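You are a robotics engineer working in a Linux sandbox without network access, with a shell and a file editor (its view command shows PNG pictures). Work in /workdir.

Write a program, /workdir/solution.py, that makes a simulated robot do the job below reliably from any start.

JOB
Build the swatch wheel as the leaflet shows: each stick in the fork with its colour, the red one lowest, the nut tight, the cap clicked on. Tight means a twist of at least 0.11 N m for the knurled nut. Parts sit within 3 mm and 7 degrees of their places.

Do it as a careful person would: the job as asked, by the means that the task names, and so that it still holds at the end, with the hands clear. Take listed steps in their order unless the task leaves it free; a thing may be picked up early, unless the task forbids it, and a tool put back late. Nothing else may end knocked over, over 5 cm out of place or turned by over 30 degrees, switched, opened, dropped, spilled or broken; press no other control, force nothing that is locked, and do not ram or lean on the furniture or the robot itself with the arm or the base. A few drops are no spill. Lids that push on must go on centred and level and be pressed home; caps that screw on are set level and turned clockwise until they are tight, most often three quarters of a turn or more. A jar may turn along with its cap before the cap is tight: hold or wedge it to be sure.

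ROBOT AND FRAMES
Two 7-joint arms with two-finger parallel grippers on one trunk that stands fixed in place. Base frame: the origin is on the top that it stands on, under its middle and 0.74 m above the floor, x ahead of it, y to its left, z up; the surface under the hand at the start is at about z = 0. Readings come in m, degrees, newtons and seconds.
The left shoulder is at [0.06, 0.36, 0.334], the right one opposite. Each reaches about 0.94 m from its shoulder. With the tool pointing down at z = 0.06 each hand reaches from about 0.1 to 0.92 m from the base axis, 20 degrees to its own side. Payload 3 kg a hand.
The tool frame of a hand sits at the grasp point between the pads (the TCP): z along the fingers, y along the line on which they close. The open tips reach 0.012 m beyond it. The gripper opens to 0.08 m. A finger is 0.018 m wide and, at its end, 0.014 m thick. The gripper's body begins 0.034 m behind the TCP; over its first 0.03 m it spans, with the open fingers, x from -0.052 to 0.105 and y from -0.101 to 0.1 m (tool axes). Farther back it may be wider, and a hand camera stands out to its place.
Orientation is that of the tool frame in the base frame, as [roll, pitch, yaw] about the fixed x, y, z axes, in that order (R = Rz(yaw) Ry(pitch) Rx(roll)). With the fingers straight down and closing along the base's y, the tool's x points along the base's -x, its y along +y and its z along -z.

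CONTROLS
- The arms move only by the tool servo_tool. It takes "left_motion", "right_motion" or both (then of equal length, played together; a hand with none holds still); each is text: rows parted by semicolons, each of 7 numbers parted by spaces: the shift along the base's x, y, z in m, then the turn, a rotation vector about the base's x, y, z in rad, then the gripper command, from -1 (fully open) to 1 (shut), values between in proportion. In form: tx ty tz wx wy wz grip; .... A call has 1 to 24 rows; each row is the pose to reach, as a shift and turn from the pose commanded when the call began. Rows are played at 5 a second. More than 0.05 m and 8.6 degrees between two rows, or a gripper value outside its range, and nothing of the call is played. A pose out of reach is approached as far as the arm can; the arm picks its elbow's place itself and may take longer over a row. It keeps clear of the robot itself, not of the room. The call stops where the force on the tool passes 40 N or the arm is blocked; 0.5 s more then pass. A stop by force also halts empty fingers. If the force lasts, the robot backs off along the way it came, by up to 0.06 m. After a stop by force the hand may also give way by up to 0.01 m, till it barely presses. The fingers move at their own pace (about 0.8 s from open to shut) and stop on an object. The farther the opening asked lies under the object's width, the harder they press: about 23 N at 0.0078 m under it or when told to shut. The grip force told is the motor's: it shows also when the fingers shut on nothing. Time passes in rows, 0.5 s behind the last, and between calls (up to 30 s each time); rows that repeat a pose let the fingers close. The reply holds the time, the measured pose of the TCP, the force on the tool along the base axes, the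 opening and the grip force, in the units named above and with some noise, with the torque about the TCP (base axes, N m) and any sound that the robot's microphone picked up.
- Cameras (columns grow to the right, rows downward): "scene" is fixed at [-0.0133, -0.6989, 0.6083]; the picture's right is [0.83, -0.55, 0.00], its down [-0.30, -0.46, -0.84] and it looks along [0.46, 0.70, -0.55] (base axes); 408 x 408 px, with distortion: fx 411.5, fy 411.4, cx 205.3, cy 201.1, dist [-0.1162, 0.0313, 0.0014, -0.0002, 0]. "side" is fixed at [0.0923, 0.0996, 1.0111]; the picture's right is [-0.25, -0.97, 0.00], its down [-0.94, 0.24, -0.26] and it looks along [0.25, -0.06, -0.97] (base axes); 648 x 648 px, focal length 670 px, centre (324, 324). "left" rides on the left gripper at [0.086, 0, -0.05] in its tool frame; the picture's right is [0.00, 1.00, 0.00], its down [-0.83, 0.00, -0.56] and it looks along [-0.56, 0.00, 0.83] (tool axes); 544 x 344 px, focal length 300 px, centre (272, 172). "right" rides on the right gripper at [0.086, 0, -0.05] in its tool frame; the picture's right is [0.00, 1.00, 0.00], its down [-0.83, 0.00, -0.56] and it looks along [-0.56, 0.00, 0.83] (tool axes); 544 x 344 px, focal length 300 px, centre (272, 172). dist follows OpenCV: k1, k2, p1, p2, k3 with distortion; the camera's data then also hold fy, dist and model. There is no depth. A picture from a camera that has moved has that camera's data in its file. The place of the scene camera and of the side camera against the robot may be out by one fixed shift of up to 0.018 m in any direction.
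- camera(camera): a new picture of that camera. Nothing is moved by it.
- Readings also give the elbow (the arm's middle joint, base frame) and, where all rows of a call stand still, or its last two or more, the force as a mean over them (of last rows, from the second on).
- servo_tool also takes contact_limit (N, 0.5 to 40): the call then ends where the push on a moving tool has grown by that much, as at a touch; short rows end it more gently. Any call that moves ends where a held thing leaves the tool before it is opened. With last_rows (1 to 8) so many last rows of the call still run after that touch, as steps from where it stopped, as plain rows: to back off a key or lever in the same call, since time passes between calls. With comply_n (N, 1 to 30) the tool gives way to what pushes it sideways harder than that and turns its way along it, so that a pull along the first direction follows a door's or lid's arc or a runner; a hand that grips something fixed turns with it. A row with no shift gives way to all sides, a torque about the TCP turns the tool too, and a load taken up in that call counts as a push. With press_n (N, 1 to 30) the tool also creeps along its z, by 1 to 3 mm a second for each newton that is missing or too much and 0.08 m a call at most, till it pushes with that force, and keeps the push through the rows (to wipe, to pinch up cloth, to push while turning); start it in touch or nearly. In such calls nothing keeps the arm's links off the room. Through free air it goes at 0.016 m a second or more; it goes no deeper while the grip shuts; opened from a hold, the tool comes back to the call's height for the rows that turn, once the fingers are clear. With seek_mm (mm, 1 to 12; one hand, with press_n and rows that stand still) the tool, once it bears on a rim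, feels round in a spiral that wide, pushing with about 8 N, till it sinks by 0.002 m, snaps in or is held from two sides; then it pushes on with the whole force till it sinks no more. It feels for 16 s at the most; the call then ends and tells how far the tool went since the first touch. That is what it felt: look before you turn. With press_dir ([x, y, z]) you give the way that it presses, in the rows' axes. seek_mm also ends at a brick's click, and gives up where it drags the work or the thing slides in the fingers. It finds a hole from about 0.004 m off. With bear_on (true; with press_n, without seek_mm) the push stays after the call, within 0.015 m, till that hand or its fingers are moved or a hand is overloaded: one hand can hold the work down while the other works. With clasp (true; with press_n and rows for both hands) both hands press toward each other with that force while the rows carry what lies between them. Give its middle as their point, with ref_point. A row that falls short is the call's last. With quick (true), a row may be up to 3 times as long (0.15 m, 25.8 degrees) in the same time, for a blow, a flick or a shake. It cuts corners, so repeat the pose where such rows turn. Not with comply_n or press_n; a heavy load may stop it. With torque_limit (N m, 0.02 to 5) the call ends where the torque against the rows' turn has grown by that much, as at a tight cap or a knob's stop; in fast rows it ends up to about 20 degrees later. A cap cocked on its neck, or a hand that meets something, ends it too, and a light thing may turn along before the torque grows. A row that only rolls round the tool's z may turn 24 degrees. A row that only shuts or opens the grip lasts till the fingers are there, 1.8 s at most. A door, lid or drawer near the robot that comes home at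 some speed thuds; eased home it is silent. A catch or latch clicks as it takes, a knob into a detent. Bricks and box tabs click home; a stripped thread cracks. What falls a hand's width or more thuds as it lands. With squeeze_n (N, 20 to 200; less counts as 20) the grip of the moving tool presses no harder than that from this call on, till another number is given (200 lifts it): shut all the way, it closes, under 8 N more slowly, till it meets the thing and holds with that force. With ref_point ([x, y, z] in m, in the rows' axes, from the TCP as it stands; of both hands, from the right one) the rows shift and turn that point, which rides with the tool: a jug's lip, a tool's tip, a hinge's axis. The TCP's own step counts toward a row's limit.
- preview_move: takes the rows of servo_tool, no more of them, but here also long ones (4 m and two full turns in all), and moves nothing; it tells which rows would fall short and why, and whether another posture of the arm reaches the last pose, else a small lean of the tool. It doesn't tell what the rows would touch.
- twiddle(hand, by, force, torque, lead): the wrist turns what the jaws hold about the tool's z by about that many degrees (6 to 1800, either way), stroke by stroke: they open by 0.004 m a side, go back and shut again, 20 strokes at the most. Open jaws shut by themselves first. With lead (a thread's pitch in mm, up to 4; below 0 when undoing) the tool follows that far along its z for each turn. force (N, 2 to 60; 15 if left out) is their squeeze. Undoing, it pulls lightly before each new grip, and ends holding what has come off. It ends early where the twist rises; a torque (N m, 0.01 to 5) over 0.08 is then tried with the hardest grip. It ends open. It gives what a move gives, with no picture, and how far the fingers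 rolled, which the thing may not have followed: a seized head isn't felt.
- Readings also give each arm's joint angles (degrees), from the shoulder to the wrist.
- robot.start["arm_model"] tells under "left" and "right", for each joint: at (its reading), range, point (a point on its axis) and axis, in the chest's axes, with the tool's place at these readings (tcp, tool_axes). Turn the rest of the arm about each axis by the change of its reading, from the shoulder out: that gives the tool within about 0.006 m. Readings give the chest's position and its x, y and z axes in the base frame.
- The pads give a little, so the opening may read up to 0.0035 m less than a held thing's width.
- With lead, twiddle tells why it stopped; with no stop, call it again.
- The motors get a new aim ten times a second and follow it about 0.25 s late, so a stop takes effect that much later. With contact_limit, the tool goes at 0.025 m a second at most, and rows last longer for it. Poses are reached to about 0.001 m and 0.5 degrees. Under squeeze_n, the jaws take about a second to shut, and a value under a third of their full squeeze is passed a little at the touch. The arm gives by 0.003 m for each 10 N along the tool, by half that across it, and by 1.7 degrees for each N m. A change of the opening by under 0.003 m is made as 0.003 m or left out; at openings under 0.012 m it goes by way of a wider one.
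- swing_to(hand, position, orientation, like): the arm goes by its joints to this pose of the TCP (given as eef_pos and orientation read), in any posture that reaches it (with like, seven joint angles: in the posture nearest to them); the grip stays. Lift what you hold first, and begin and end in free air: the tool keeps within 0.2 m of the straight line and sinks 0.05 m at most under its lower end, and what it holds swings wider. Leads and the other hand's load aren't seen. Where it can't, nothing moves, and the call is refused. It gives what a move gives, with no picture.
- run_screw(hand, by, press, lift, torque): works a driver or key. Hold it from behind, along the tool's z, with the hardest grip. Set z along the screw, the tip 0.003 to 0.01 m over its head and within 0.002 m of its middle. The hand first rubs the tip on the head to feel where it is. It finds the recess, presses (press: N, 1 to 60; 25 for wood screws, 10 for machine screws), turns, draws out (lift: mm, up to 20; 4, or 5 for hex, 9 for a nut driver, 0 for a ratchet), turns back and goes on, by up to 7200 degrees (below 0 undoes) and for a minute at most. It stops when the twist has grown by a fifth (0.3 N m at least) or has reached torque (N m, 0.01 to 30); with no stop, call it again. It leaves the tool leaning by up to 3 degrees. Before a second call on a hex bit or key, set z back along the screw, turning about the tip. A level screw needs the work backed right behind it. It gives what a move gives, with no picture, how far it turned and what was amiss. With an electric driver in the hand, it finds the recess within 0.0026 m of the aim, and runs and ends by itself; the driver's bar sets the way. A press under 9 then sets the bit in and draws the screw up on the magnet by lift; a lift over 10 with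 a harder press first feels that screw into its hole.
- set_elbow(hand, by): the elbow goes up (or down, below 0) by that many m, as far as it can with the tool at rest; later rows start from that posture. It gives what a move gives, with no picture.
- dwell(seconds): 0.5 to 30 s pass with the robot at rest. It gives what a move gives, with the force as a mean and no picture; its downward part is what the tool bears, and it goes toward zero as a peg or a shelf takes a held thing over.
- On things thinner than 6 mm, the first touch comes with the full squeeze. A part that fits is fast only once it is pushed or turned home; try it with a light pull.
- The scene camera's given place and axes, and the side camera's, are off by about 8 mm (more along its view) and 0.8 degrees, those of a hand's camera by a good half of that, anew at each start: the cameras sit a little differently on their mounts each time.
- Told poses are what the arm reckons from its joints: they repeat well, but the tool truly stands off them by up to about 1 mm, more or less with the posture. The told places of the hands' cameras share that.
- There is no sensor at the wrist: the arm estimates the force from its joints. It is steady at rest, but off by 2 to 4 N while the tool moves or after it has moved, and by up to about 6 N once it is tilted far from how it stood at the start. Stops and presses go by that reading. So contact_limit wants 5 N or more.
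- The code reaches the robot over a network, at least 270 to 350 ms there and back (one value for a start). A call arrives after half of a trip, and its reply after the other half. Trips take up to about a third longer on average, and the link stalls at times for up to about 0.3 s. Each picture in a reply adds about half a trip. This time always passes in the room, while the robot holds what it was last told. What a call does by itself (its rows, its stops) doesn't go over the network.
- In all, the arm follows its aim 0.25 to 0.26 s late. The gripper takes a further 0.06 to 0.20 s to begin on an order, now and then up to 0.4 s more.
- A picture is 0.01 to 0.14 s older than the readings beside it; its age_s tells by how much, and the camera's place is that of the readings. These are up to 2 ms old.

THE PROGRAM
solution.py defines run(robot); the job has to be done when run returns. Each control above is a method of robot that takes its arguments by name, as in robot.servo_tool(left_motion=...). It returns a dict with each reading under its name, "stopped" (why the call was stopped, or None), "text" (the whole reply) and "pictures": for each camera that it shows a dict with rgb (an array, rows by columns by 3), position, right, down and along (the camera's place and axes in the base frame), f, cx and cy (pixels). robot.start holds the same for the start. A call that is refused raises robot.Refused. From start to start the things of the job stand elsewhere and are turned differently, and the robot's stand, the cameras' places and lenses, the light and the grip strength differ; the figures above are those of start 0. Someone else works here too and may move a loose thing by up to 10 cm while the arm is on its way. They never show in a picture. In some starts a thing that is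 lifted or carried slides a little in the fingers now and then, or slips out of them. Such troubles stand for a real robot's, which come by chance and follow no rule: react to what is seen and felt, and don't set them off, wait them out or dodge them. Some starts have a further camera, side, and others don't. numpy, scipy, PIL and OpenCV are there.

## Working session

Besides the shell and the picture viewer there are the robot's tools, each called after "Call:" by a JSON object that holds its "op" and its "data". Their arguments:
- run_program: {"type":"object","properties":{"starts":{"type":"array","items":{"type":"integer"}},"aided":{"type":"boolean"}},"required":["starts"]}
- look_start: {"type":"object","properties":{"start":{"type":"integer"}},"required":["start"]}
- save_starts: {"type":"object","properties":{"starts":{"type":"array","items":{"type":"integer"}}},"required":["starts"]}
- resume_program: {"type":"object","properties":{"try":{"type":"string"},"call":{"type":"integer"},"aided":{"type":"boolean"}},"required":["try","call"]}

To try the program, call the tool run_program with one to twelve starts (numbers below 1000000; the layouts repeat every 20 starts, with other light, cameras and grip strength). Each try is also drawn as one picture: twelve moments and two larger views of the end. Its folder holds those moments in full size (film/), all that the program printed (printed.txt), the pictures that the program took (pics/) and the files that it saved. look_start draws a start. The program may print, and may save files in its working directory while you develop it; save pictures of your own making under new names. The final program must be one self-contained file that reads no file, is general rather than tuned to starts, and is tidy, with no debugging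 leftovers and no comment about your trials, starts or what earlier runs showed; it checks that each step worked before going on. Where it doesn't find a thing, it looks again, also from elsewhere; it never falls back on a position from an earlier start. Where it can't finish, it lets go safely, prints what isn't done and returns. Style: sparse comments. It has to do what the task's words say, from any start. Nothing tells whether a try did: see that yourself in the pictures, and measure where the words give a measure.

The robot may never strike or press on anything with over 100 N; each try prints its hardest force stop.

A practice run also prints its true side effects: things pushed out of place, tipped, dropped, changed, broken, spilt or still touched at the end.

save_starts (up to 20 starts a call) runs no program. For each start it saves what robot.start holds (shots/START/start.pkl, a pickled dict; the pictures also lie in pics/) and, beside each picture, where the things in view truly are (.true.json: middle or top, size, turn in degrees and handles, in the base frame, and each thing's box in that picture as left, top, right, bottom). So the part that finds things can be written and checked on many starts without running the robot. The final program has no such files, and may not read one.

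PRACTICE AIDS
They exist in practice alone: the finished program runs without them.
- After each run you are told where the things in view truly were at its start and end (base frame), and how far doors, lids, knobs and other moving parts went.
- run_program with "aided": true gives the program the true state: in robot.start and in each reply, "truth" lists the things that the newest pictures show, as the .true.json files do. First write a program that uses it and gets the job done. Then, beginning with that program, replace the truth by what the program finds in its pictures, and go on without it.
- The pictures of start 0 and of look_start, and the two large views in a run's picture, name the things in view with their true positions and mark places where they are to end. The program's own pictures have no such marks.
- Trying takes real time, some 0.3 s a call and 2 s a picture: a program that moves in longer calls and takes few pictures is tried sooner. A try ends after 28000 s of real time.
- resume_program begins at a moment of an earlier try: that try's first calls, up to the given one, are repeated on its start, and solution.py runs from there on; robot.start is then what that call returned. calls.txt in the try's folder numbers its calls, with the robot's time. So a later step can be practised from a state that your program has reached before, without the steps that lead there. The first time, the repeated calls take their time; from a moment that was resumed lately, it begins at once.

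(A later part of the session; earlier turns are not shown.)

```bash
cd /workdir; cat src/5_arm.py
```

```text
FINGER_POINTS, ANY = 22, 'any'
PALM = np.vstack([grid(np.linspace(-0.018, 0.018, 5), np.linspace(-0.1, 0.1, 17), [-0.035]),
                  grid((-0.03, 0.03), np.linspace(-0.1, 0.1, 9), (-0.06, -0.08, -0.1)),
                  grid([-0.052], (-0.02, 0, 0.02), (-0.043, -0.063, -0.083)),
                  grid([0.09], (-0.02, 0, 0.02), [-0.046]), grid([0.105], (-0.02, 0, 0.02), [-0.068]),
                  grid((0.05, 0.072), (-0.02, 0.02), [-0.06])])


def fingertips(opening):
    across = opening / 2 + np.array([0, 0.007, 0.014])
    return grid((-0.009, 0, 0.009), np.r_[across, -across], [FINGER_TIP])


def hand_body(T, opening, load=None):
    """Spheres (centre, radius) that outline the hand; the first FINGER_POINTS are its fingers."""
    knuckles = grid((-0.011, 0.011), (-opening / 2 - 0.024, opening / 2 + 0.024), [-0.015])
    points = np.vstack([fingertips(opening), knuckles, PALM] + ([] if load is None else [load]))
    return np.vstack([np.c_[apply(T, points), np.zeros(len(points))],
                      np.c_[apply(T, grid([0], [0], (-0.13, -0.2, -0.25))), np.full(3, 0.052)]])


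def hand_gaps(P, opening, inner=0.0):
    """How far points in the tool's frame are from the hand and its way in, while the fingers close to inner."""
    x, y, back = P[:, 0], abs(P[:, 1]), FINGER_TIP - P[:, 2]
    thickness = np.interp(back, (0.016, 0.034), (0.0148, 0.027))
    fingers = [-back, abs(x) - 0.009 - 0.04 * back, inner / 2 - y, y - opening / 2 - thickness]
    body = [0.044 - back, abs(x) - np.minimum(0.4 * back + 0.004, 0.034), y - 0.103]
    mount = [np.interp(x, (-0.03, 0.03, 0.06, 0.075), (0.053, 0.07, 0.07, 0.056)) - back, abs(x - 0.0265) - 0.081, y - 0.024]
    return np.min([np.max(sides, 0) for sides in (fingers, body, mount)], 0)


def hand_passes(scene, poses, opening, inner=0.0):
    """Whether the hand can shift from pose to pose without meeting these points."""
    floor = min(lowest(T, np.vstack([fingertips(opening), PALM])) for T in poses)
    P = apply(inv(poses[0]), scene[scene[:, 2] > floor + 0.001])
    for start, end in itertools.pairwise(apply(inv(poses[0]), [T[:3, 3] for T in poses])):
        far, gone = length(end - start) + 1e-6, 0.0
        while gone < far:
            gap = hand_gaps(P - end + (end - start) * gone / far, opening, inner).min(initial=1)
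            if gap < -0.001:
                return False
            gone += max(gap, 0.003)
    return True


def above(T, rise=0.1):
    """A tool pose drawn back from T, upward and the way that the hand leans."""
    return shift(*(-0.9 * rise * T[:2, 2]), rise) @ T


def way_in(T):
    """The poses by which the hand comes to T among other things: last along its fingers."""
    back = T @ shift(z=-0.05)
    return [above(back, 0.07), back, T]


def box_gap(P, poses, low, high):
    """How far each point is from the nearest of some like boxes that stand at these poses."""
    T = inv(np.array(list(poses) + [shift(z=-9)]))
    local = P @ T[:, :3, :3].transpose(0, 2, 1) + T[:, None, :3, 3]
    return np.maximum(low - local, local - high).max(2).min(0)


class Arm:
    """One arm: its readings, its kinematics, its moves and its camera."""

    def __init__(self, robot, side):
        self.robot, self.side = robot, side
        self.outward = 1 if side == 'left' else -1
        model, chest = robot.start['arm_model'][side], np.array(robot.start['chest position'])
        self.zero, self.limits = np.array(model['at'], float), np.array(model['range'], float)
        self.pivots, self.axes = model['point'] + chest, np.array(model['axis'], float)
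        self.axes /= length(self.axes)[:, None]
        self.rest = shift(*(model['tcp'] + chest))
        self.rest[:3, :3] = Rotation.from_matrix(np.transpose(model['tool_axes'])).as_matrix()
        self.shoulder, self.heard_click = self.pivots[0], False
        self.read(robot.start)
        self.aim, self.opening = self.pose.copy(), 0.08
        picture = robot.start['pictures'][side]
        camera = shift(*picture['position'])
        camera[:3, :3] = Rotation.from_matrix(np.c_[picture['right'], picture['down'], picture['along']]).as_matrix()
        self.mount = inv(self.pose) @ camera
        self.gains, self.finger_margin = np.ones(3, np.float32), 60
        self.holds, self.held, self.grasp = None, None, None
        self.home = placed((0.28, 0.42 * self.outward, 0.7), -45 * self.outward) @ pointing_down()
        self.home_joints = self.postures(self.home)[0][0]
        self.home_body = self.body(self.home_joints, 0.08)

    def read(self, reply):
        key = self.side + '_'
        self.pose = shift(*reply[key + 'eef_pos'])
        self.pose[:3, :3] = Rotation.from_euler('xyz', reply[key + 'orientation'], degrees=True).as_matrix()
        self.joints = np.array(reply[key + 'joint angles'], float)
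        self.width = reply[key + 'gripper_width']
        self.heard_click |= any(sound in str(reply.get('heard')) for sound in ('snap', 'click'))
        dbg(' ', self.side[0], self.pose[:3, 3] * 1e3, 'w', self.width, 'F', np.array(reply[key + 'contact_force']), 'q', self.joints, reply.get('stopped') or '')
        return reply

    def forward(self, joints):
        T, pivots, axes = np.eye(4), [], []
        for axis, point, angle in zip(self.axes, self.pivots, np.radians(joints - self.zero)):
            pivots.append(T[:3, :3] @ point + T[:3, 3])
            axes.append(T[:3, :3] @ axis)
            S = spin(axis * angle)
            S[:3, 3] = point - S[:3, :3] @ point
            T = T @ S
        return T @ self.rest, np.array(pivots), np.array(axes)

    def solve(self, T, joints):
        """The easiest posture for T near these joints, and its strain; None if T is out of reach."""
        low, high = self.limits.T
        room = np.array([20, 15, 20, 10, 20, 18, 14])
        ease = np.array([0, 0, 1 / 50, 0, 1 / 80, 0, 0])
        q = np.clip(joints, low + 2, high - 2)
        for _ in range(40):
            now, pivots, axes = self.forward(q)
            miss = np.r_[(T[:3, 3] - now[:3, 3]) * 5000, cv2.Rodrigues(T[:3, :3] @ now[:3, :3].T)[0][:, 0] * 1500]
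            J = np.radians(np.c_[np.cross(axes, now[:3, 3] - pivots) * 5000, axes * 1500].T)
            excess = (q - np.clip(q, low + room, high - room)) / room * 2.5
            firm = (excess != 0) / room * 2.5
            step = np.linalg.solve(J.T @ J + np.diag(ease ** 2 + firm ** 2 + 2e-4),
                                   J.T @ miss - ease ** 2 * q - firm * excess)
            q = q + step / max(1, abs(step).max() / 20)
            if abs(step).max() < 0.05:
                break
        if length(miss) > 5 or (q < low + 2.5).any() or (q > high - 2.5).any():
            return None
        return q, float(((ease * q) ** 2).sum() + (excess ** 2).sum())

    def postures(self, T):
        """Elbow-up postures for T, the easiest first."""
        wrist = apply(T, (0, 0, -0.2)) - self.shoulder
        seed = np.array([np.degrees(np.arctan2(wrist[1], wrist[0])) * self.axes[0, 2], 0, 0, 130, 0, 50, 0])
        now, _, axes = self.forward(seed)
        heading = T[:3, 0] - T[2, 0] * T[:3, 2] / T[2, 2] if abs(T[2, 2]) > 0.3 else T[:3, 0]
        roll = (np.degrees(np.arctan2(heading[1], heading[0])) - yaw_of(now)) * np.sign(axes[6, 2])
        middle = self.limits[6].mean()
        roll = middle + wrap(roll - middle)
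        found = []
        for swivel, laps in itertools.product((0, -50, 50), (0, -np.sign(roll - middle))):
            if abs(roll + 360 * laps - middle) < 225 and not (found and found[0][1] < 0.5):
                result = self.solve(T, seed + [-swivel, 0, swivel, 0, 0, 0, roll + 360 * laps])
                if result and all(abs(result[0] - q).max() > 10 for q, _ in found):
                    found.append(result)
        return sorted(found, key=lambda f: f[1])

    def body(self, joints, opening, load=None):
        """Spheres (centre, radius) that outline the arm from the elbow on, and what it holds."""
        T, pivots, axes = self.forward(joints)
        forearm = np.vstack([np.linspace(pivots[3], pivots[5], 5), pivots[5] - 0.07 * axes[5]])
        return np.vstack([hand_body(T, opening, load), np.c_[forearm, np.full(6, 0.07)]])

    @property
    def load(self):
        return None if self.holds is None else apply(self.held, points_of(self.holds))

    def move(self, T=None, opening=None, step=0.04, rest=1, **options):
        """A straight move. Gives the reason if it was stopped."""
        T = self.aim if T is None else T
        self.opening = self.opening if opening is None else opening
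        grip = 1 - self.opening / 0.04
        while True:
            way, roll = T[:3, 3] - self.aim[:3, 3], rotvec(T @ inv(self.aim))
            count = int(max(1, np.ceil(length(way) / step), np.ceil(np.degrees(length(roll)) / 8)))
            parts = [k / count for k in range(1, min(count, 24 - rest) + 1)]
            rows = [np.r_[way * f, roll * f, grip] for f in parts + parts[-1:] * rest]
            motion = '; '.join(' '.join('%.6f' % v for v in row) for row in rows)
            stopped = self.read(self.robot.servo_tool(**{self.side + '_motion': motion}, **options))['stopped']
            self.aim[:3, :3] = spin(rows[-1][3:6])[:3, :3] @ self.aim[:3, :3]
            self.aim[:3, 3] += rows[-1][:3]
            if stopped or 'press_n' in options or length(self.aim[:3, 3] - self.pose[:3, 3]) > 0.004:
                self.aim = self.pose.copy()
                return stopped or (None if 'press_n' in options else 'fell short')
            if parts[-1] == 1:
                return None

    def go_on(self, T, **options):
        """A straight move that has to arrive."""
        stopped = self.move(T, **options)
        if stopped:
            raise Trouble('the %s hand did not get through: %s' % (self.side, stopped))

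    def touch(self, T, step):
        """Goes toward T until the fingers rest on something, and takes the push off them."""
        self.move(T, step=step, contact_limit=6)
        self.move(shift(*(self.pose - self.aim)[:3, 3]) @ self.aim)

    def rise(self):
        if self.aim[2, 3] < 0.1:
            self.move(above(self.aim, 0.12 - self.aim[2, 3]))

    def back_out(self):
        for T in way_in(self.aim)[1::-1]:
            self.move(T, step=0.01)

    def swings(self, start, end):
        """Cuts a way by the joints into swings in which the tool keeps near a straight line."""
        path = np.array([self.forward(q)[0][:3, 3] for q in np.linspace(start, end, 9)])
        line = np.linspace(path[0], path[-1], 9)
        if length(path - line).max() < 0.12 and path[:, 2].min() > line[:, 2].min() - 0.02:
            return [end]
        return self.swings(start, (start + end) / 2) + self.swings((start + end) / 2, end)

    def swing(self, T, joints):
        angles = Rotation.from_matrix(T[:3, :3]).as_euler('xyz', degrees=True)
        stopped = self.read(self.robot.swing_to(hand=self.side, position=T[:3, 3].tolist(),
                                                orientation=angles.tolist(), like=joints.tolist()))['stopped']
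        self.aim = (self.pose if stopped else T).copy()
        if stopped:
            raise Trouble('the %s arm was stopped on its way: %s' % (self.side, stopped))

    def twiddle(self, degrees):
        """Screws on what is between the fingers. Tells whether the twist rose to TIGHT."""
        reply = self.robot.twiddle(hand=self.side, by=float(degrees), force=12, torque=TIGHT, lead=PITCH * 1e3)
        self.read(reply)
        dbg('twiddle', degrees, reply.get('fingers rolled'), reply.get('strokes'))
        self.aim, self.opening = self.pose.copy(), self.width
        return 'torque asked' in (reply['stopped'] or '')

    def look(self):
        view = View(self.robot.camera(camera=self.side)['pictures'][self.side], self)
        dbg_view(view)
        return view


class Room:
    """Where things are, and what the arms have to keep clear of."""

    def __init__(self, arms):
        self.arms = arms
        self.base, self.leaflet, self.racks, self.loose, self.stack = None, None, [], {}, 0
        self.on_pin, self.astray = {}, set()  # the heights of the fitted parts; what lies awkwardly
        self.base_place = None  # where the base stood at first
        self.parked, self.last, self.random = set(), arms[0], np.random.default_rng(0)

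    def other(self, arm):
        return self.arms[arm is self.arms[0]]

    @property
    def seats(self):
        return [seat(k) for k in range(self.stack)]

    def placed_sticks(self):
        return [self.base @ T for T in self.seats]

    def loose_sticks(self, but=None):
        return [T for name, T in self.loose.items() if name in COLOURS and name != but]

    def scene(self, but):
        """A cloud of all that is known to be there, but one thing."""
        things = [('base', self.base), *zip(ORDER, self.placed_sticks()), *self.loose.items()]
        things += [('rack', T) for T in self.racks] + [(kind, self.base @ shift(z=z)) for kind, z in self.on_pin.items()]
        return np.vstack([np.c_[apply(T, CLOUDS[name][:, :3]), CLOUDS[name][:, 3:]] for name, T in things if name != but])

    def screens(self):
        """Points round each of the big things that hide the top: the post, the arms' stands and the leaflet."""
        def column(x, y, radius, height):
            return np.vstack([circle(radius, z)[:, :3] for z in np.linspace(0, height, 9)]) + (x, y, 0)

        up, across = grid(np.linspace(0, 1, 15), np.linspace(-1, 1, 15)).T
        face = np.c_[up * LEAFLET_DEPTH - 0.006, across * (LEAFLET_W / 2 + 0.007), up * LEAFLET_H]
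        return ([column(0, 0, 0.056, 0.12)] + [column(*arm.shoulder[:2], 0.092, 0.33) for arm in self.arms] +
                ([] if self.leaflet is None else [apply(self.leaflet, face)]))

    def is_by_wheel(self, name, T):
        nearest = length((apply(T, points_of(name)) - self.base[:3, 3])[:, :2]).min()
        return nearest < (TIP_END if self.stack else PLATE_R) + 0.01

    def leaflet_gap(self, P):
        if self.leaflet is None:
            return np.maximum(P[:, 2] - LEAFLET_H - 0.02, 0.38 - P[:, 0])
        x, y, z = apply(inv(self.leaflet), P).T
        face = (z * LEAFLET_DEPTH - x * LEAFLET_H) / np.hypot(LEAFLET_H, LEAFLET_DEPTH)
        return np.max([face, abs(y) - LEAFLET_W / 2, z - LEAFLET_H - 0.01], 0)

    def wheel_gap(self, P):
        x, y, z = apply(inv(self.base), P).T
        r = np.hypot(x, y)
        level = FIRST_LEVEL + np.round(-np.degrees(np.arctan2(y, x)) / FORK_STEP) % 13 * STICK_T
        return np.min([np.maximum(r - PLATE_R, z - PLATE_TOP), np.maximum(abs(r - FORK_R) - 0.004, z - level - 0.009),
                       np.maximum(r - 0.004, z - PIN_TOP), self.sticks_gap(P, self.placed_sticks())], 0)

    @staticmethod
    def sticks_gap(P, sticks):
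        return np.min([box_gap(P, sticks, (start, -side, -1), (end, side, top)) for start, end, side, top in (
            (-RING_R, RING_R, RING_R, 0.001), (0, 0.085, STICK_W / 2, 0.001), (0.085, TIP_END, 0.0075, 0.004))], 0)

    def racks_gap(self, P):
        return np.min([box_gap(P, self.racks, (-0.005, -0.025, -1), (0.104, 0.025, -0.011))] +
                      [box_gap(P, self.racks, (x - 0.005, -0.025, -1), (x + 0.005, 0.025, -0.001)) for x in RAILS], 0)

    def loose_gap(self, P, but=None):
        """The room round the racks and all loose things but one."""
        gaps = [self.racks_gap(P), self.sticks_gap(P, self.loose_sticks(but))]
        for kind, T in self.loose.items():
            if kind in PROFILES and kind != but:
                middle = middle_of(kind, T)
                gaps.append(np.maximum(length(P[:, :2] - middle[:2]) - 0.015, P[:, 2] - middle[2] - 0.011))
        return np.min(gaps, 0)

    def things_gap(self, P, but=None):
        return np.minimum(self.loose_gap(P, but), np.inf if self.base is None else self.wheel_gap(P))

    def wheel_can_slide(self, way, but=None):
        path = self.base[:3, 3] + np.linspace(0.25, 1, 4)[:, None] * way
        rim, tips = (np.vstack([circle(radius, z, count=120)[:, :3] + at for at in path])
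                     for radius, z in ((PLATE_R, 0.004), (TIP_END, FIRST_LEVEL)))
        return length(way) < 0.05 and self.loose_gap(rim, but).min() > 0 and self.leaflet_gap(tips).min() > 0.01

    def robot_gap(self, arm, spheres, swinging=False):
        """The room round the post in the middle and round the stands of both arms."""
        x, y, z, radius = spheres.T
        gaps = [np.max([x - 0.078, abs(y) - 0.028, abs(z - 0.09) - 0.017], 0) - 0.004,
                np.hypot(x + 0.18 * np.clip(z - 0.11, 0, 1), y) - np.interp(z, (0.08, 0.12), (0.06, 0.045))]
        for other in self.arms:
            stand = np.interp(z, (0.02, 0.045, 0.2, 0.26), (0.09, 0.108, 0.112, 0.13))
            if other is arm:
                stand -= np.select([radius > 0.06, radius > 0], [0.078, 0.008], 0.015)
            elif swinging:
                stand += np.interp(z + radius, (0.08, 0.14), (0, 0.055))
            gaps.append(np.maximum(length(spheres[:, :2] - other.shoulder[:2]) - stand, z - 0.42))
        return np.min(gaps, 0)

    def clearance(self, arm, spheres, beside, target=None):
        """The least room left round an arm's body, beyond the margins.

        beside is the other arm's body. With a target the fingers are reaching in; without, the arm swings.
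        With the target ANY, the hand's room among the things has been seen to already.
        """
        P, radius = spheres[:, :3], spheres[:, 3]
        reach = [T[:2, 3] for T in self.racks + list(self.loose.values())] + [(0, 0)]
        walls = np.maximum((0.74, 0.62), np.max(reach, 0) + (0.1, 0.16))
        margin = np.full(len(P), 0.004 if target else 0.008)
        margin[:FINGER_POINTS] *= target is None
        gaps = [P[:, 2] - margin / 2, self.things_gap(P, target) - margin + (target == ANY) * (radius == 0),
                self.leaflet_gap(P) - (0.003 if target else 0.01),
                (walls - P[:, :2]).min(1), self.robot_gap(arm, spheres, target is None),
                (length(P[:, None] - beside[:, :3]) - beside[:, 3]).min(1) - 0.04]
        return float((np.min(gaps, 0) - radius).min())

    def reach(self, arm, poses, opening, target=None):
        """The posture for the first of these poses from which all of them are in reach and clear.

        Gives it with its cost, or None.
        """
        best, beside = None, self.other(arm).home_body
        targets, hands = [None] + [target] * len(poses), [hand_body(T, opening) for T in poses]
        if any(self.clearance(arm, hand, beside, s) < 0 for hand, s in list(zip(hands, targets))[::-1]):
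            return None
        tight = min((self.robot_gap(arm, hand) - hand[:, 3]).min() for hand in hands)
        narrow = min((self.leaflet_gap(hand[:, :3]) - hand[:, 3]).min() for hand in hands)
        far = length(poses[0][:2, 3] - arm.shoulder[:2])
        extra = 100 * max(0.0, 0.02 - tight) + 800 * max(0.0, 0.01 - narrow) + 5 * max(0.0, far - 0.55)
        for first, _ in arm.postures(poses[0]):
            q, cost = first, 0.0
            for T, s in zip(poses, targets):
                result = arm.solve(T, q)
                if not result or self.clearance(arm, arm.body(result[0], opening), beside, s) < 0:
                    break
                q, cost = result[0], max(cost, result[1])
            else:
                if best is None or cost + extra < best[1]:
                    best = first, cost + extra
        return best

    def route(self, arm, end, direct):
        """A clear way to a posture, as a list of postures; failing the direct one, by random ones between."""
        def room(q):
            body = arm.body(q, arm.opening, load)
            return min(self.clearance(arm, body, beside), body[:FINGER_POINTS, 2].min() - floor)

        def is_clear(a, b):
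            count = int(abs(b - a).max() / 5) + 4
            postures, least = np.linspace(a, b, count), np.linspace(min(0, room(a)), min(0, room(b)), count) - 0.002
            return all(room(postures[i]) > least[i] for i in self.random.permutation(count))

        start, load, beside = arm.joints, arm.load, self.other(arm).body(self.other(arm).joints, 0.08)
        floor = min(0.085, *(arm.forward(q)[0][2, 3] - 0.035 for q in (start, end)))
        if direct and is_clear(start, end):
            return [end]
        heads, tails = [], []
        for stray in np.linspace(0.2, 1.2, 500):
            via = start + self.random.random() * (end - start)
            via = via + stray * (self.random.random() * (arm.home_joints - via) + self.random.normal(0, 15, 7))
            if np.min([via - arm.limits[:, 0], arm.limits[:, 1] - via]) > 10 and room(via) > 0.005:
                head, tail = is_clear(start, via), is_clear(via, end)
                if head and tail:
                    return [via, end]
                for a, b in [(via, q) for q in tails[-8:] if head] + [(q, via) for q in heads[-8:] if tail]:
                    if is_clear(a, b):
                        return [a, b, end]
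                heads, tails = heads + [via] * head, tails + [via] * tail
        raise Trouble('the %s arm finds no clear way' % arm.side)

    def travel(self, arm, T, joints):
        """Brings the tool through free air to T, in that posture."""
        for attempt in range(8):
            route = self.route(arm, joints, direct=not attempt)
            dbg('route', len(route)) if len(route) > 1 else 0
            try:
                for q in [q for leg in zip([arm.joints] + route, route) for q in arm.swings(*leg)]:
                    arm.swing(T if q is joints else arm.forward(q)[0], q)
                return
            except arm.robot.Refused as refusal:
                dbg('refused', refusal)
                reason = refusal
        raise Trouble('the %s arm cannot swing there: %s' % (arm.side, reason))

    def park(self, arm):
        if arm not in self.parked:
            arm.rise()
            self.travel(arm, arm.home, arm.home_joints)
            self.parked.add(arm)

    def go(self, arm, T, joints=None, alone=True):
        """Takes the arm to T; with alone, the other one gets out of its way first."""
        if joints is None:
            found = self.reach(arm, [T], arm.opening)
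            if found is None:
                raise Trouble('a place is out of reach of the %s arm' % arm.side)
            joints = found[0]
        if alone:
            self.park(self.other(arm))
        self.parked.discard(arm)
        self.last = arm
        arm.rise()
        self.travel(arm, T, joints)
```

```bash
cd /workdir; cat src/7_plan.py
```

```text
Grasp = namedtuple('Grasp', 'cost pose lean width opening shallow')  # pose: of the tool, in the thing's footing
Plan = namedtuple('Plan', 'cost arm grasp pick goal place way', defaults=[None])  # pick, place: postures


def footing(name, T):
    """The frame in which grasps are given: a stick's own without its roll, or a level one under a part."""
    if name in COLOURS:
        return unrolled(T)
    x, y, z = middle_of(name, T)
    if is_upright(T):
        return shift(x, y, T[2, 3])
    return placed((x, y, z - RADIUS[name]), np.degrees(np.arctan2(T[1, 2], T[0, 2])))


def stick_grasp(at, lean, reverse=False, shallow=False):
    """A shallow grasp is for a stick that lies on something: the fingertips rest on that too."""
    pose = shift(at) @ turn('z', 180 * reverse) @ pointing_down(lean) @ shift(z=-0.008)
    if shallow:
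        pose = shift(z=-lowest(pose, fingertips(0))) @ pose
    cost = 0.08 * abs(lean) * (1 + 3 * shallow) + 0.5 * (at != 0.04) + 0.5 * reverse + 1.5 * shallow
    return Grasp(cost, pose, lean, STICK_W if 0 < at < 0.085 else 2 * RING_R, 0.019, shallow)


def part_grasp(width, yaw, lean=0):
    pose = turn('z', yaw) @ pointing_down(lean)
    pose = shift(z=0.002 - lowest(pose, fingertips(0))) @ pose
    return Grasp(0.04 * abs(lean), pose, lean, width, width + 0.014, False)


def side_grasp(kind, yaw, lean):
    """For a part that lies on its side. Taken askew, it turns as the fingers close."""
    c, s = abs(turn('z', yaw)[:2, 0])
    grasp = part_grasp(2 * RADIUS[kind] * c + HEIGHT[kind] * s, yaw, lean)
    return grasp._replace(cost=grasp.cost + 4 * c * s)


def drawn_back(grasp, back):
    """A leaning grasp with only the ends of the fingers on the part."""
    ahead = grasp.pose[:3, 2] * (1, 1, 0)
    return grasp._replace(cost=grasp.cost + 270 * back, pose=shift(*(-back * ahead / length(ahead))) @ grasp.pose)


def sweeping(grasp, side):
    """The grasp with the hand wide open and off to one side, so that one finger sweeps the part in."""
    way = grasp.pose[:3, 1] * side * (0.037 - grasp.width / 2)
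    return grasp._replace(cost=grasp.cost + 2, pose=shift(*way) @ grasp.pose, opening=0.08)


def part_grasps(kind, upright, step, leans):
    """Grasps from all round a part: plain ones, and those for tight places."""
    grasp_at = partial(part_grasp, 2 * RADIUS[kind]) if upright else partial(side_grasp, kind)
    plain = [grasp_at(yaw, lean) for yaw in range(0, 360, step) for lean in leans]
    slim = [g._replace(cost=g.cost + 1, pose=shift(z=0.003) @ g.pose, opening=g.width + 0.008)
            for g in plain if g.lean == 0]
    backs = (0.003, 0.006) if upright else (0.003, 0.006, 0.009)
    short = [drawn_back(g, back) for g in plain if not -20 < g.lean < 45 for back in backs]
    return plain + slim + short + [sweeping(g, side) for g in plain + short if g.lean == 50 for side in (-1, 1)]


def resting_on(frame, spot, yaw, lean):
    """The shut fingers, with their lowest edge on a spot."""
    pose = turn('z', yaw) @ pointing_down(lean)
    pose = shift(*(spot - apply(pose, (-0.009 * np.sign(lean), 0, FINGER_TIP)))) @ pose
    return Grasp(0.04 * abs(lean), inv(frame) @ pose, lean, 0.0, 0.0, False)


def grasps_from(name, thing, T, scene):
    """The grasps with the axes of T that fit among the points of the scene: (cost, pose, width, opening, shallow)."""
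    skew = np.degrees(np.arccos(min(1, abs(T[:3, 1] @ thing[:3, 2]))))
    if 45 < skew < 65:
        return
    own, around = apply(inv(T) @ thing, CLOUDS[name][:, :3]), apply(inv(T), scene)
    if name in COLOURS:
        spots = [(15 * abs(at - 0.055) + 1.5 * (at > 0.08), apply(inv(T) @ thing, (at, 0, 0)),
                  own[abs(CLOUDS[name][:, 0] - at) < 0.009]) for at in np.arange(0.014, 0.112, 0.005)]
    else:
        spots = [(100 * abs(x), np.array([x, 0, 0]), own) for x in (0, -0.004, 0.004, -0.007, 0.007)]
    for cost, spot, section in spots:
        low, high = section[:, 1].min(), section[:, 1].max()
        sides = [section[abs(section[:, 1] - y) < 0.0005] for y in (low, high)]
        width, spot = high - low, np.array([spot[0], (low + high) / 2, spot[2] - FINGER_TIP])
        near = around[hand_gaps(around - spot - (0, 0, 0.008), width + 0.01) < 0.004] - spot
        cost += 0.02 * skew + 0.5 if skew < 55 else 0.08 * (90 - skew)
        for depth, slack in itertools.product((-0.005, -0.002, 0, 0.001, 0.002, 0.0035, 0.005, 0.008), (0.01, 0.005)):
            tcp = spot + (0, 0, depth)
            bite = min(np.minimum(0.009 - abs(P[:, 0] - tcp[0]), FINGER_TIP + tcp[2] - P[:, 2]).max() for P in sides)
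            sunk = 0.0001 - lowest(T @ shift(*tcp), fingertips(width + slack))
            if bite > 0.0012 and sunk < 0.0006:
                gap, beside = (hand_gaps(near - (0, 0, depth - up), width + slack, width * (name in PROFILES)).min(initial=1)
                               for up in (0.0005, 0.003))
                if gap > -0.0002:
                    extra = 200 * (0.01 - slack) + 700 * max(0.0, 0.006 - bite) + 700 * max(0.0, 0.004 - beside)
                    yield cost + extra, shift(z=max(sunk, 0)) @ T @ shift(*tcp), width, width + slack, bite < 0.003


def stray_grasps(name, thing, scene):
    frame, middle = footing(name, thing), middle_of(name, thing)
    yaws, tilts = ((0, 180), range(-45, 46, 15)) if name in COLOURS else (range(0, 360, 10), (-20, 0, 20))
    grasps = []
    for yaw, tilt, lean in itertools.product(yaws, tilts, (0, 12, 25, 38, 50, -12, -24)):
        T = shift(*(middle - frame[:3, 3])) @ frame @ turn('z', yaw) @ turn('x', tilt) @ pointing_down(lean)
        slant = np.degrees(np.arccos(min(1, -T[2, 2])))
        grasps += [Grasp(cost + 0.03 * slant + 0.01 * abs(lean), inv(frame) @ pose, lean, *rest)
                   for cost, pose, *rest in grasps_from(name, thing, T, scene) if slant < 55]
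    return grasps


class WaysOut:
    """Slides after which a thing can be lifted straight up without taking anything along."""
    START = np.array([112, 112, 2])

    def __init__(self, name, thing, scene):
        own = apply(thing, CLOUDS[name][::9, :3])
        steps = (scene[scene[:, 2] > own[:, 2].min() - 0.002, None] - own).reshape(-1, 3) * 1000 + self.START
        counts = np.histogramdd(steps, [np.arange(n) - 0.5 for n in (226, 226, 116)])[0]
        self.overlap = gaussian_filter(counts, (1, 1, 0.6))  # of thing and scene, for each shift in mm
        bumps = np.maximum(np.diff(self.overlap, axis=2), 0)
        self.overhead = gaussian_filter(np.cumsum(bumps[..., ::-1], 2)[..., ::-1], (1.5, 1.5, 0))
        ways = [way for yaw, slope in grid(range(0, 360, 15), (0, 12, 30))
                for way in self.along((turn('z', yaw) @ turn('y', -slope))[:3, 0], (4, 8, 14, 22, 32, 45, 60, 80, 110))]
        self.ways = sorted(ways, key=lambda way: way[0])[:60]

    def along(self, direction, lengths):
        cells = tuple((np.arange(111)[:, None] * direction + self.START).round().astype(int).T)
        costs = np.cumsum(np.maximum(np.diff(self.overlap[cells], prepend=np.inf), 0)) + self.overhead[cells]
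        return [(0.1 * costs[mm] + 0.02 * mm, direction * mm / 1000) for mm in lengths]

    def for_hand(self, T):
        """(cost, slide), the best first."""
        ways = sorted(self.ways + self.along(-T[:3, 2], (0, 8, 14, 22, 32, 45, 60)), key=lambda way: way[0])
        return [(cost - ways[0][0], slide) for cost, slide in ways if cost < ways[0][0] + 2]


def threading_poses(base, k, held):
    """The tool's poses with stick k high over the pin, and as low as the fingers can go."""
    drop = max(0.0, -lowest(inv(held), fingertips(STICK_W))) + 0.0005
    return [base @ placed((0, 0, z), fork_yaw(k)) @ inv(held) for z in (0.115, seat(k)[2, 3] + drop)]


class Planner:
    """Chooses arms, grasps and free places."""

    def __init__(self, room):
        self.room, self.failures = room, []

    def mistrust(self, name, arm, lean, T):
        """The cost of a grasp for being like those that have failed."""
        return sum(((arm, lean) == (hand, tilt)) + 2 * (abs(T[:3, 1] @ U[:3, 1]) > 0.93 and length((T - U)[:3, 3]) < 0.007)
                   for thing, hand, tilt, U in self.failures if thing == name)

    def best(self, name, grasps, sequel):
        """The easiest plan; sequel(arm, grasp, held) gives the (cost, pose, posture) of its other end."""
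        room, best = self.room, None
        thing, frame = room.loose[name], footing(name, room.loose[name])
        options = [(grasp.cost + 0.1 * (arm is not room.last) + self.mistrust(name, arm, grasp.lean, frame @ grasp.pose),
                    arm, grasp) for grasp in grasps for arm in room.arms]
        for cost, arm, grasp in sorted(options, key=lambda o: o[0]):
            if best and best.cost < cost + 0.15:
                break
            T = frame @ grasp.pose
            poses, target = (way_in(T), ANY) if name in room.astray else ([above(T), T], name)
            pick = room.reach(arm, poses, grasp.opening, target)
            if pick and (not best or cost + pick[1] < best.cost):
                place = sequel(arm, grasp, inv(T) @ thing)
                if place and (not best or cost + max(pick[1], place[0]) < best.cost):
                    best = Plan(cost + max(pick[1], place[0]), arm, grasp, pick[0], *place[1:])
        return best

    def fitting(self, name):
        """A plan to take a thing to the pin when its turn comes, or None."""
        room, stack = self.room, self.room.stack
        room.stack = ORDER.index(name) if name in COLOURS else 0 if name == 'collar' else len(ORDER)
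        try:
            return self.threading(name) if name in COLOURS else self.centring(name)
        finally:
            room.stack = stack

    def threading(self, name):
        def sequel(arm, grasp, held):
            poses = threading_poses(room.base, room.stack, held)
            found = room.reach(arm, poses, 0.016, name)
            return found and (found[1], poses[0], found[0])

        room = self.room
        way_up = apply(room.loose[name], points_of(name)) + (0, 0, 0.01)
        if room.sticks_gap(way_up, room.placed_sticks()).min() < 0.003:
            return None
        grasps = [stick_grasp(at, lean, False, shallow) for at in (0.04, 0.03, 0.048)
                  for lean, shallow in ((0, False), (10, False), (20, False), (30, False), (36, False), (0, True))]
        return self.best(name, grasps, sequel)

    def centring(self, name):
        def sequel(arm, grasp, held):
            if (arm, grasp.lean) not in hubs:
                hubs[arm, grasp.lean] = self.over_hub(name, arm, grasp.lean)
            return hubs[arm, grasp.lean]

        hubs, leans = {}, (0, 15) if name in ('collar', 'washer') else [0]
        grasps = [part_grasp(2 * RADIUS[name], yaw, lean) for yaw in range(0, 360, 20) for lean in leans]
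        return self.best(name, grasps, sequel) if is_upright(self.room.loose[name]) else None

    def over_hub(self, name, arm, lean):
        options = []
        for yaw in (0, -30, -60, -90, -120, -150, 30, 60):
            T = shift(*self.room.base[:2, 3], 0.11) @ part_grasp(0, yaw * arm.outward, lean).pose
            rolls = np.linspace(0, STROKE, 4) if name == 'nut' else [0]
            found = self.room.reach(arm, [T] + [shift(z=-0.058) @ T @ turn('z', roll) for roll in rolls], 0.04, name)
            if found:
                options.append((found[1] + 0.002 * abs(yaw), T, found[0]))
        return min(options, key=lambda o: o[0], default=None)

    def standing(self, name, sequel=None):
        """A plan to tip a lying part up until it falls on its underside."""
        def upright(arm, grasp, held):
            return self.setting_down(name, arm, held, grasp._replace(lean=-24 if grasp.lean > 0 else 48))

        grasps = [part_grasp(2 * RADIUS[name], yaw, lean) for yaw, lean in ((0, 44), (180, -22))]
        return self.best(name, [g._replace(pose=shift(0.002) @ g.pose, cost=0) for g in grasps], sequel or upright)

    def moving(self, name):
        """A plan to put a thing where it is easier to take."""
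        def sequel(arm, grasp, held):
            return self.setting_down(name, arm, held, grasp)

        leans = (0, 15, 30, 40, 50, -15, -24)
        if name in COLOURS:
            return self.best(name, [stick_grasp(*g) for g in itertools.product(
                (0.04, 0.03, 0.05, 0.06, 0.0, 0.075, 0.1), leans, (False, True), (False, True))], sequel)
        upright = is_upright(self.room.loose[name])
        return (self.best(name, part_grasps(name, upright, 10, leans), sequel) or
                self.best(name, part_grasps(name, upright, 5, leans + (35, 45, -20, -30)), sequel))

    def around(self, name):
        scene = self.room.scene(name)[::3, :3]
        return scene[length(scene - middle_of(name, self.room.loose[name])) < 0.2]

    def freeing(self, name):
        """A plan to get a thing out from among others and lay it on the bare top."""
        def sequel(arm, grasp, held):
            T = thing @ inv(held)
            for cost, slide in ways.for_hand(T) if hand_passes(scene, way_in(T)[:2], grasp.opening) else []:
                way = [shift(*slide) @ T, shift(*slide[:2], rise) @ T]
                if (hand_passes(scene, [T] + way, grasp.width, grasp.width) and
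                        self.room.reach(arm, way[::-1] + [T], grasp.width, ANY)):
                    place = self.setting_down(name, arm, held, grasp) or self.setting_down(name, arm, held, grasp, True)
                    return place and (place[0] + cost, *place[1:], way)
            return None

        thing, scene = self.room.loose[name], self.around(name)
        rise, ways = PIN_TOP + 0.015 - lowest(thing, points_of(name)), WaysOut(name, thing, scene)
        return self.best(name, sorted(stray_grasps(name, thing, scene), key=lambda g: g.cost)[:400], sequel)

    def dragging(self, name):
        """A plan to pull a thing out of a tight place, under the fingertips."""
        def gaps(way):
            return np.array([self.free_gap(name, body + way * part).min() for part in np.linspace(0, 1, 7)])

        def sequel(arm, grasp, held):
            start = thing @ inv(held)
            for rank, way in enumerate(ways):
                poses = [shift(*(way * part)) @ start for part in np.linspace(0, 1, 4)]
                found = (hand_passes(scene, way_in(start) + poses[-1:] + way_in(poses[-1])[1::-1], 0.002) and
                         room.reach(arm, way_in(start)[:1] + poses, 0.0, ANY))
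                if found:
                    return found[1] + 0.3 * rank, poses[-1], found[0]
            return None

        room, thing, scene = self.room, self.room.loose[name], self.around(name)
        body, middle = apply(thing, points_of(name)) * (1, 1, 0), middle_of(name, thing)
        ways = [way for far in (0.04, 0.085) for way in circle(far, 0, count=24)[:, :3]]
        ways = [way for way in ways if np.diff(gaps(way)).min() > -0.003]
        ways = sorted(ways, key=lambda way: 0.1 * length(way) - gaps(way)[-1])[:8]
        inward = (room.base[:3, 3] - middle) * (1, 1, 0)
        if length(inward) < FORK_R:
            ways = [inward * (1 - 0.038 / length(inward))] * (not room.stack)
        own = apply(thing, CLOUDS[name][:, :3])
        if name in COLOURS:
            spots = apply(thing, grid((0.055, 0.03, 0.075, 0.005), [0], [0]))
        else:
            spots = middle + np.vstack([[(0, 0, 0)], circle(0.7 * RADIUS[name], 0, count=8)[:, :3]])
        spots = [(*spot[:2], own[length(own[:, :2] - spot[:2]) < 0.005, 2].max()) for spot in spots]
        grasps = [resting_on(footing(name, thing), *g) for g in itertools.product(spots, range(0, 360, 15), (0, 25, 50, 60))]
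        return self.best(name, [g._replace(cost=g.cost + 0.01 * (i // 96)) for i, g in enumerate(grasps)], sequel)

    def making_way(self, name):
        """A shift of the whole wheel away from a thing that lies on the top beside it, or None."""
        room, thing = self.room, self.room.loose[name]
        away = (room.base[:3, 3] - middle_of(name, thing)) * (1, 1, 0)
        if length(away) < PLATE_R or not room.is_by_wheel(name, thing):
            return None
        ways = circle(0.04, 0, count=24)[:, :3] + room.base_place - room.base[:3, 3]
        return max((way for way in ways if way @ away > 0.015 * length(away) and room.wheel_can_slide(way, name)),
                   key=away.dot, default=None)

    def free_gap(self, name, P):
        """The room round points on the top, within the working area."""
        room = self.room
        return np.min([room.things_gap(P, name), room.leaflet_gap(P) - 0.03, 0.35 - abs(P[:, 0] - 0.35),
                       length(P[:, :2] - room.base[:2, 3]) - TIP_END, 0.55 - abs(P[:, 1]),
                       room.robot_gap(room.last, np.c_[P, np.zeros(len(P))]) - 0.04], 0)

    def setting_down(self, name, arm, held, grasp, anywhere=False):
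        """Where this arm can lay down what it holds, so that it is easy to take again: (cost, pose, posture)."""
        room = self.room
        points = grid(np.arange(0.15, 0.6, 0.03), np.arange(-0.42, 0.43, 0.03), [0])
        gaps = self.free_gap(name, points)
        near = length(points[:, :2] - arm.shoulder[:2])
        start = room.loose[name] if name in room.loose else arm.pose
        merit = (3 * np.minimum(gaps, 0.07) - 0.3 * length(points[:, :2] - start[:2, 3]) -
                 abs(near - np.clip(near, 0.33, 0.55)) - (gaps < 0.03))
        body, on_edge = apply(held, points_of(name)), name != 'cap' and abs(held[1, 2]) > 0.7
        opening = grasp.width + 0.014
        for i, yaw in itertools.product(np.argsort(-merit)[:40], (0, 45, -45, 90, -90, 135, -135, 180)):
            T = turn('z', yaw) @ turn('x', 15 * on_edge) @ pointing_down(grasp.lean)
            middle = apply(T, body).mean(0)
            T = shift(*(points[i, :2] - middle[:2]), 0.0006 - lowest(T, np.vstack([body, fingertips(opening)]))) @ T
            if self.free_gap(name, apply(T, body) * (1, 1, 0)).min() > 0.018:
                found = room.reach(arm, [above(T), T], opening, name)
                if found and (anywhere or (found[1] < 2 and self.is_handy(name, at_rest(name, T @ held)))):
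                    return found[1], T, found[0]
        return None

    def is_handy(self, name, T):
        loose, self.room.loose = self.room.loose, {**self.room.loose, name: T}
        failures, astray, self.failures, self.room.astray = self.failures, self.room.astray, [], set()
        try:
            if name in PROFILES and not is_upright(T):
                plan = self.standing(name, lambda arm, grasp, held: (0, None, None))
            else:
                plan = self.fitting(name)
            return plan is not None and plan.cost < plan.grasp.cost + 1.5
        finally:
            self.room.loose, self.failures, self.room.astray = loose, failures, astray
```

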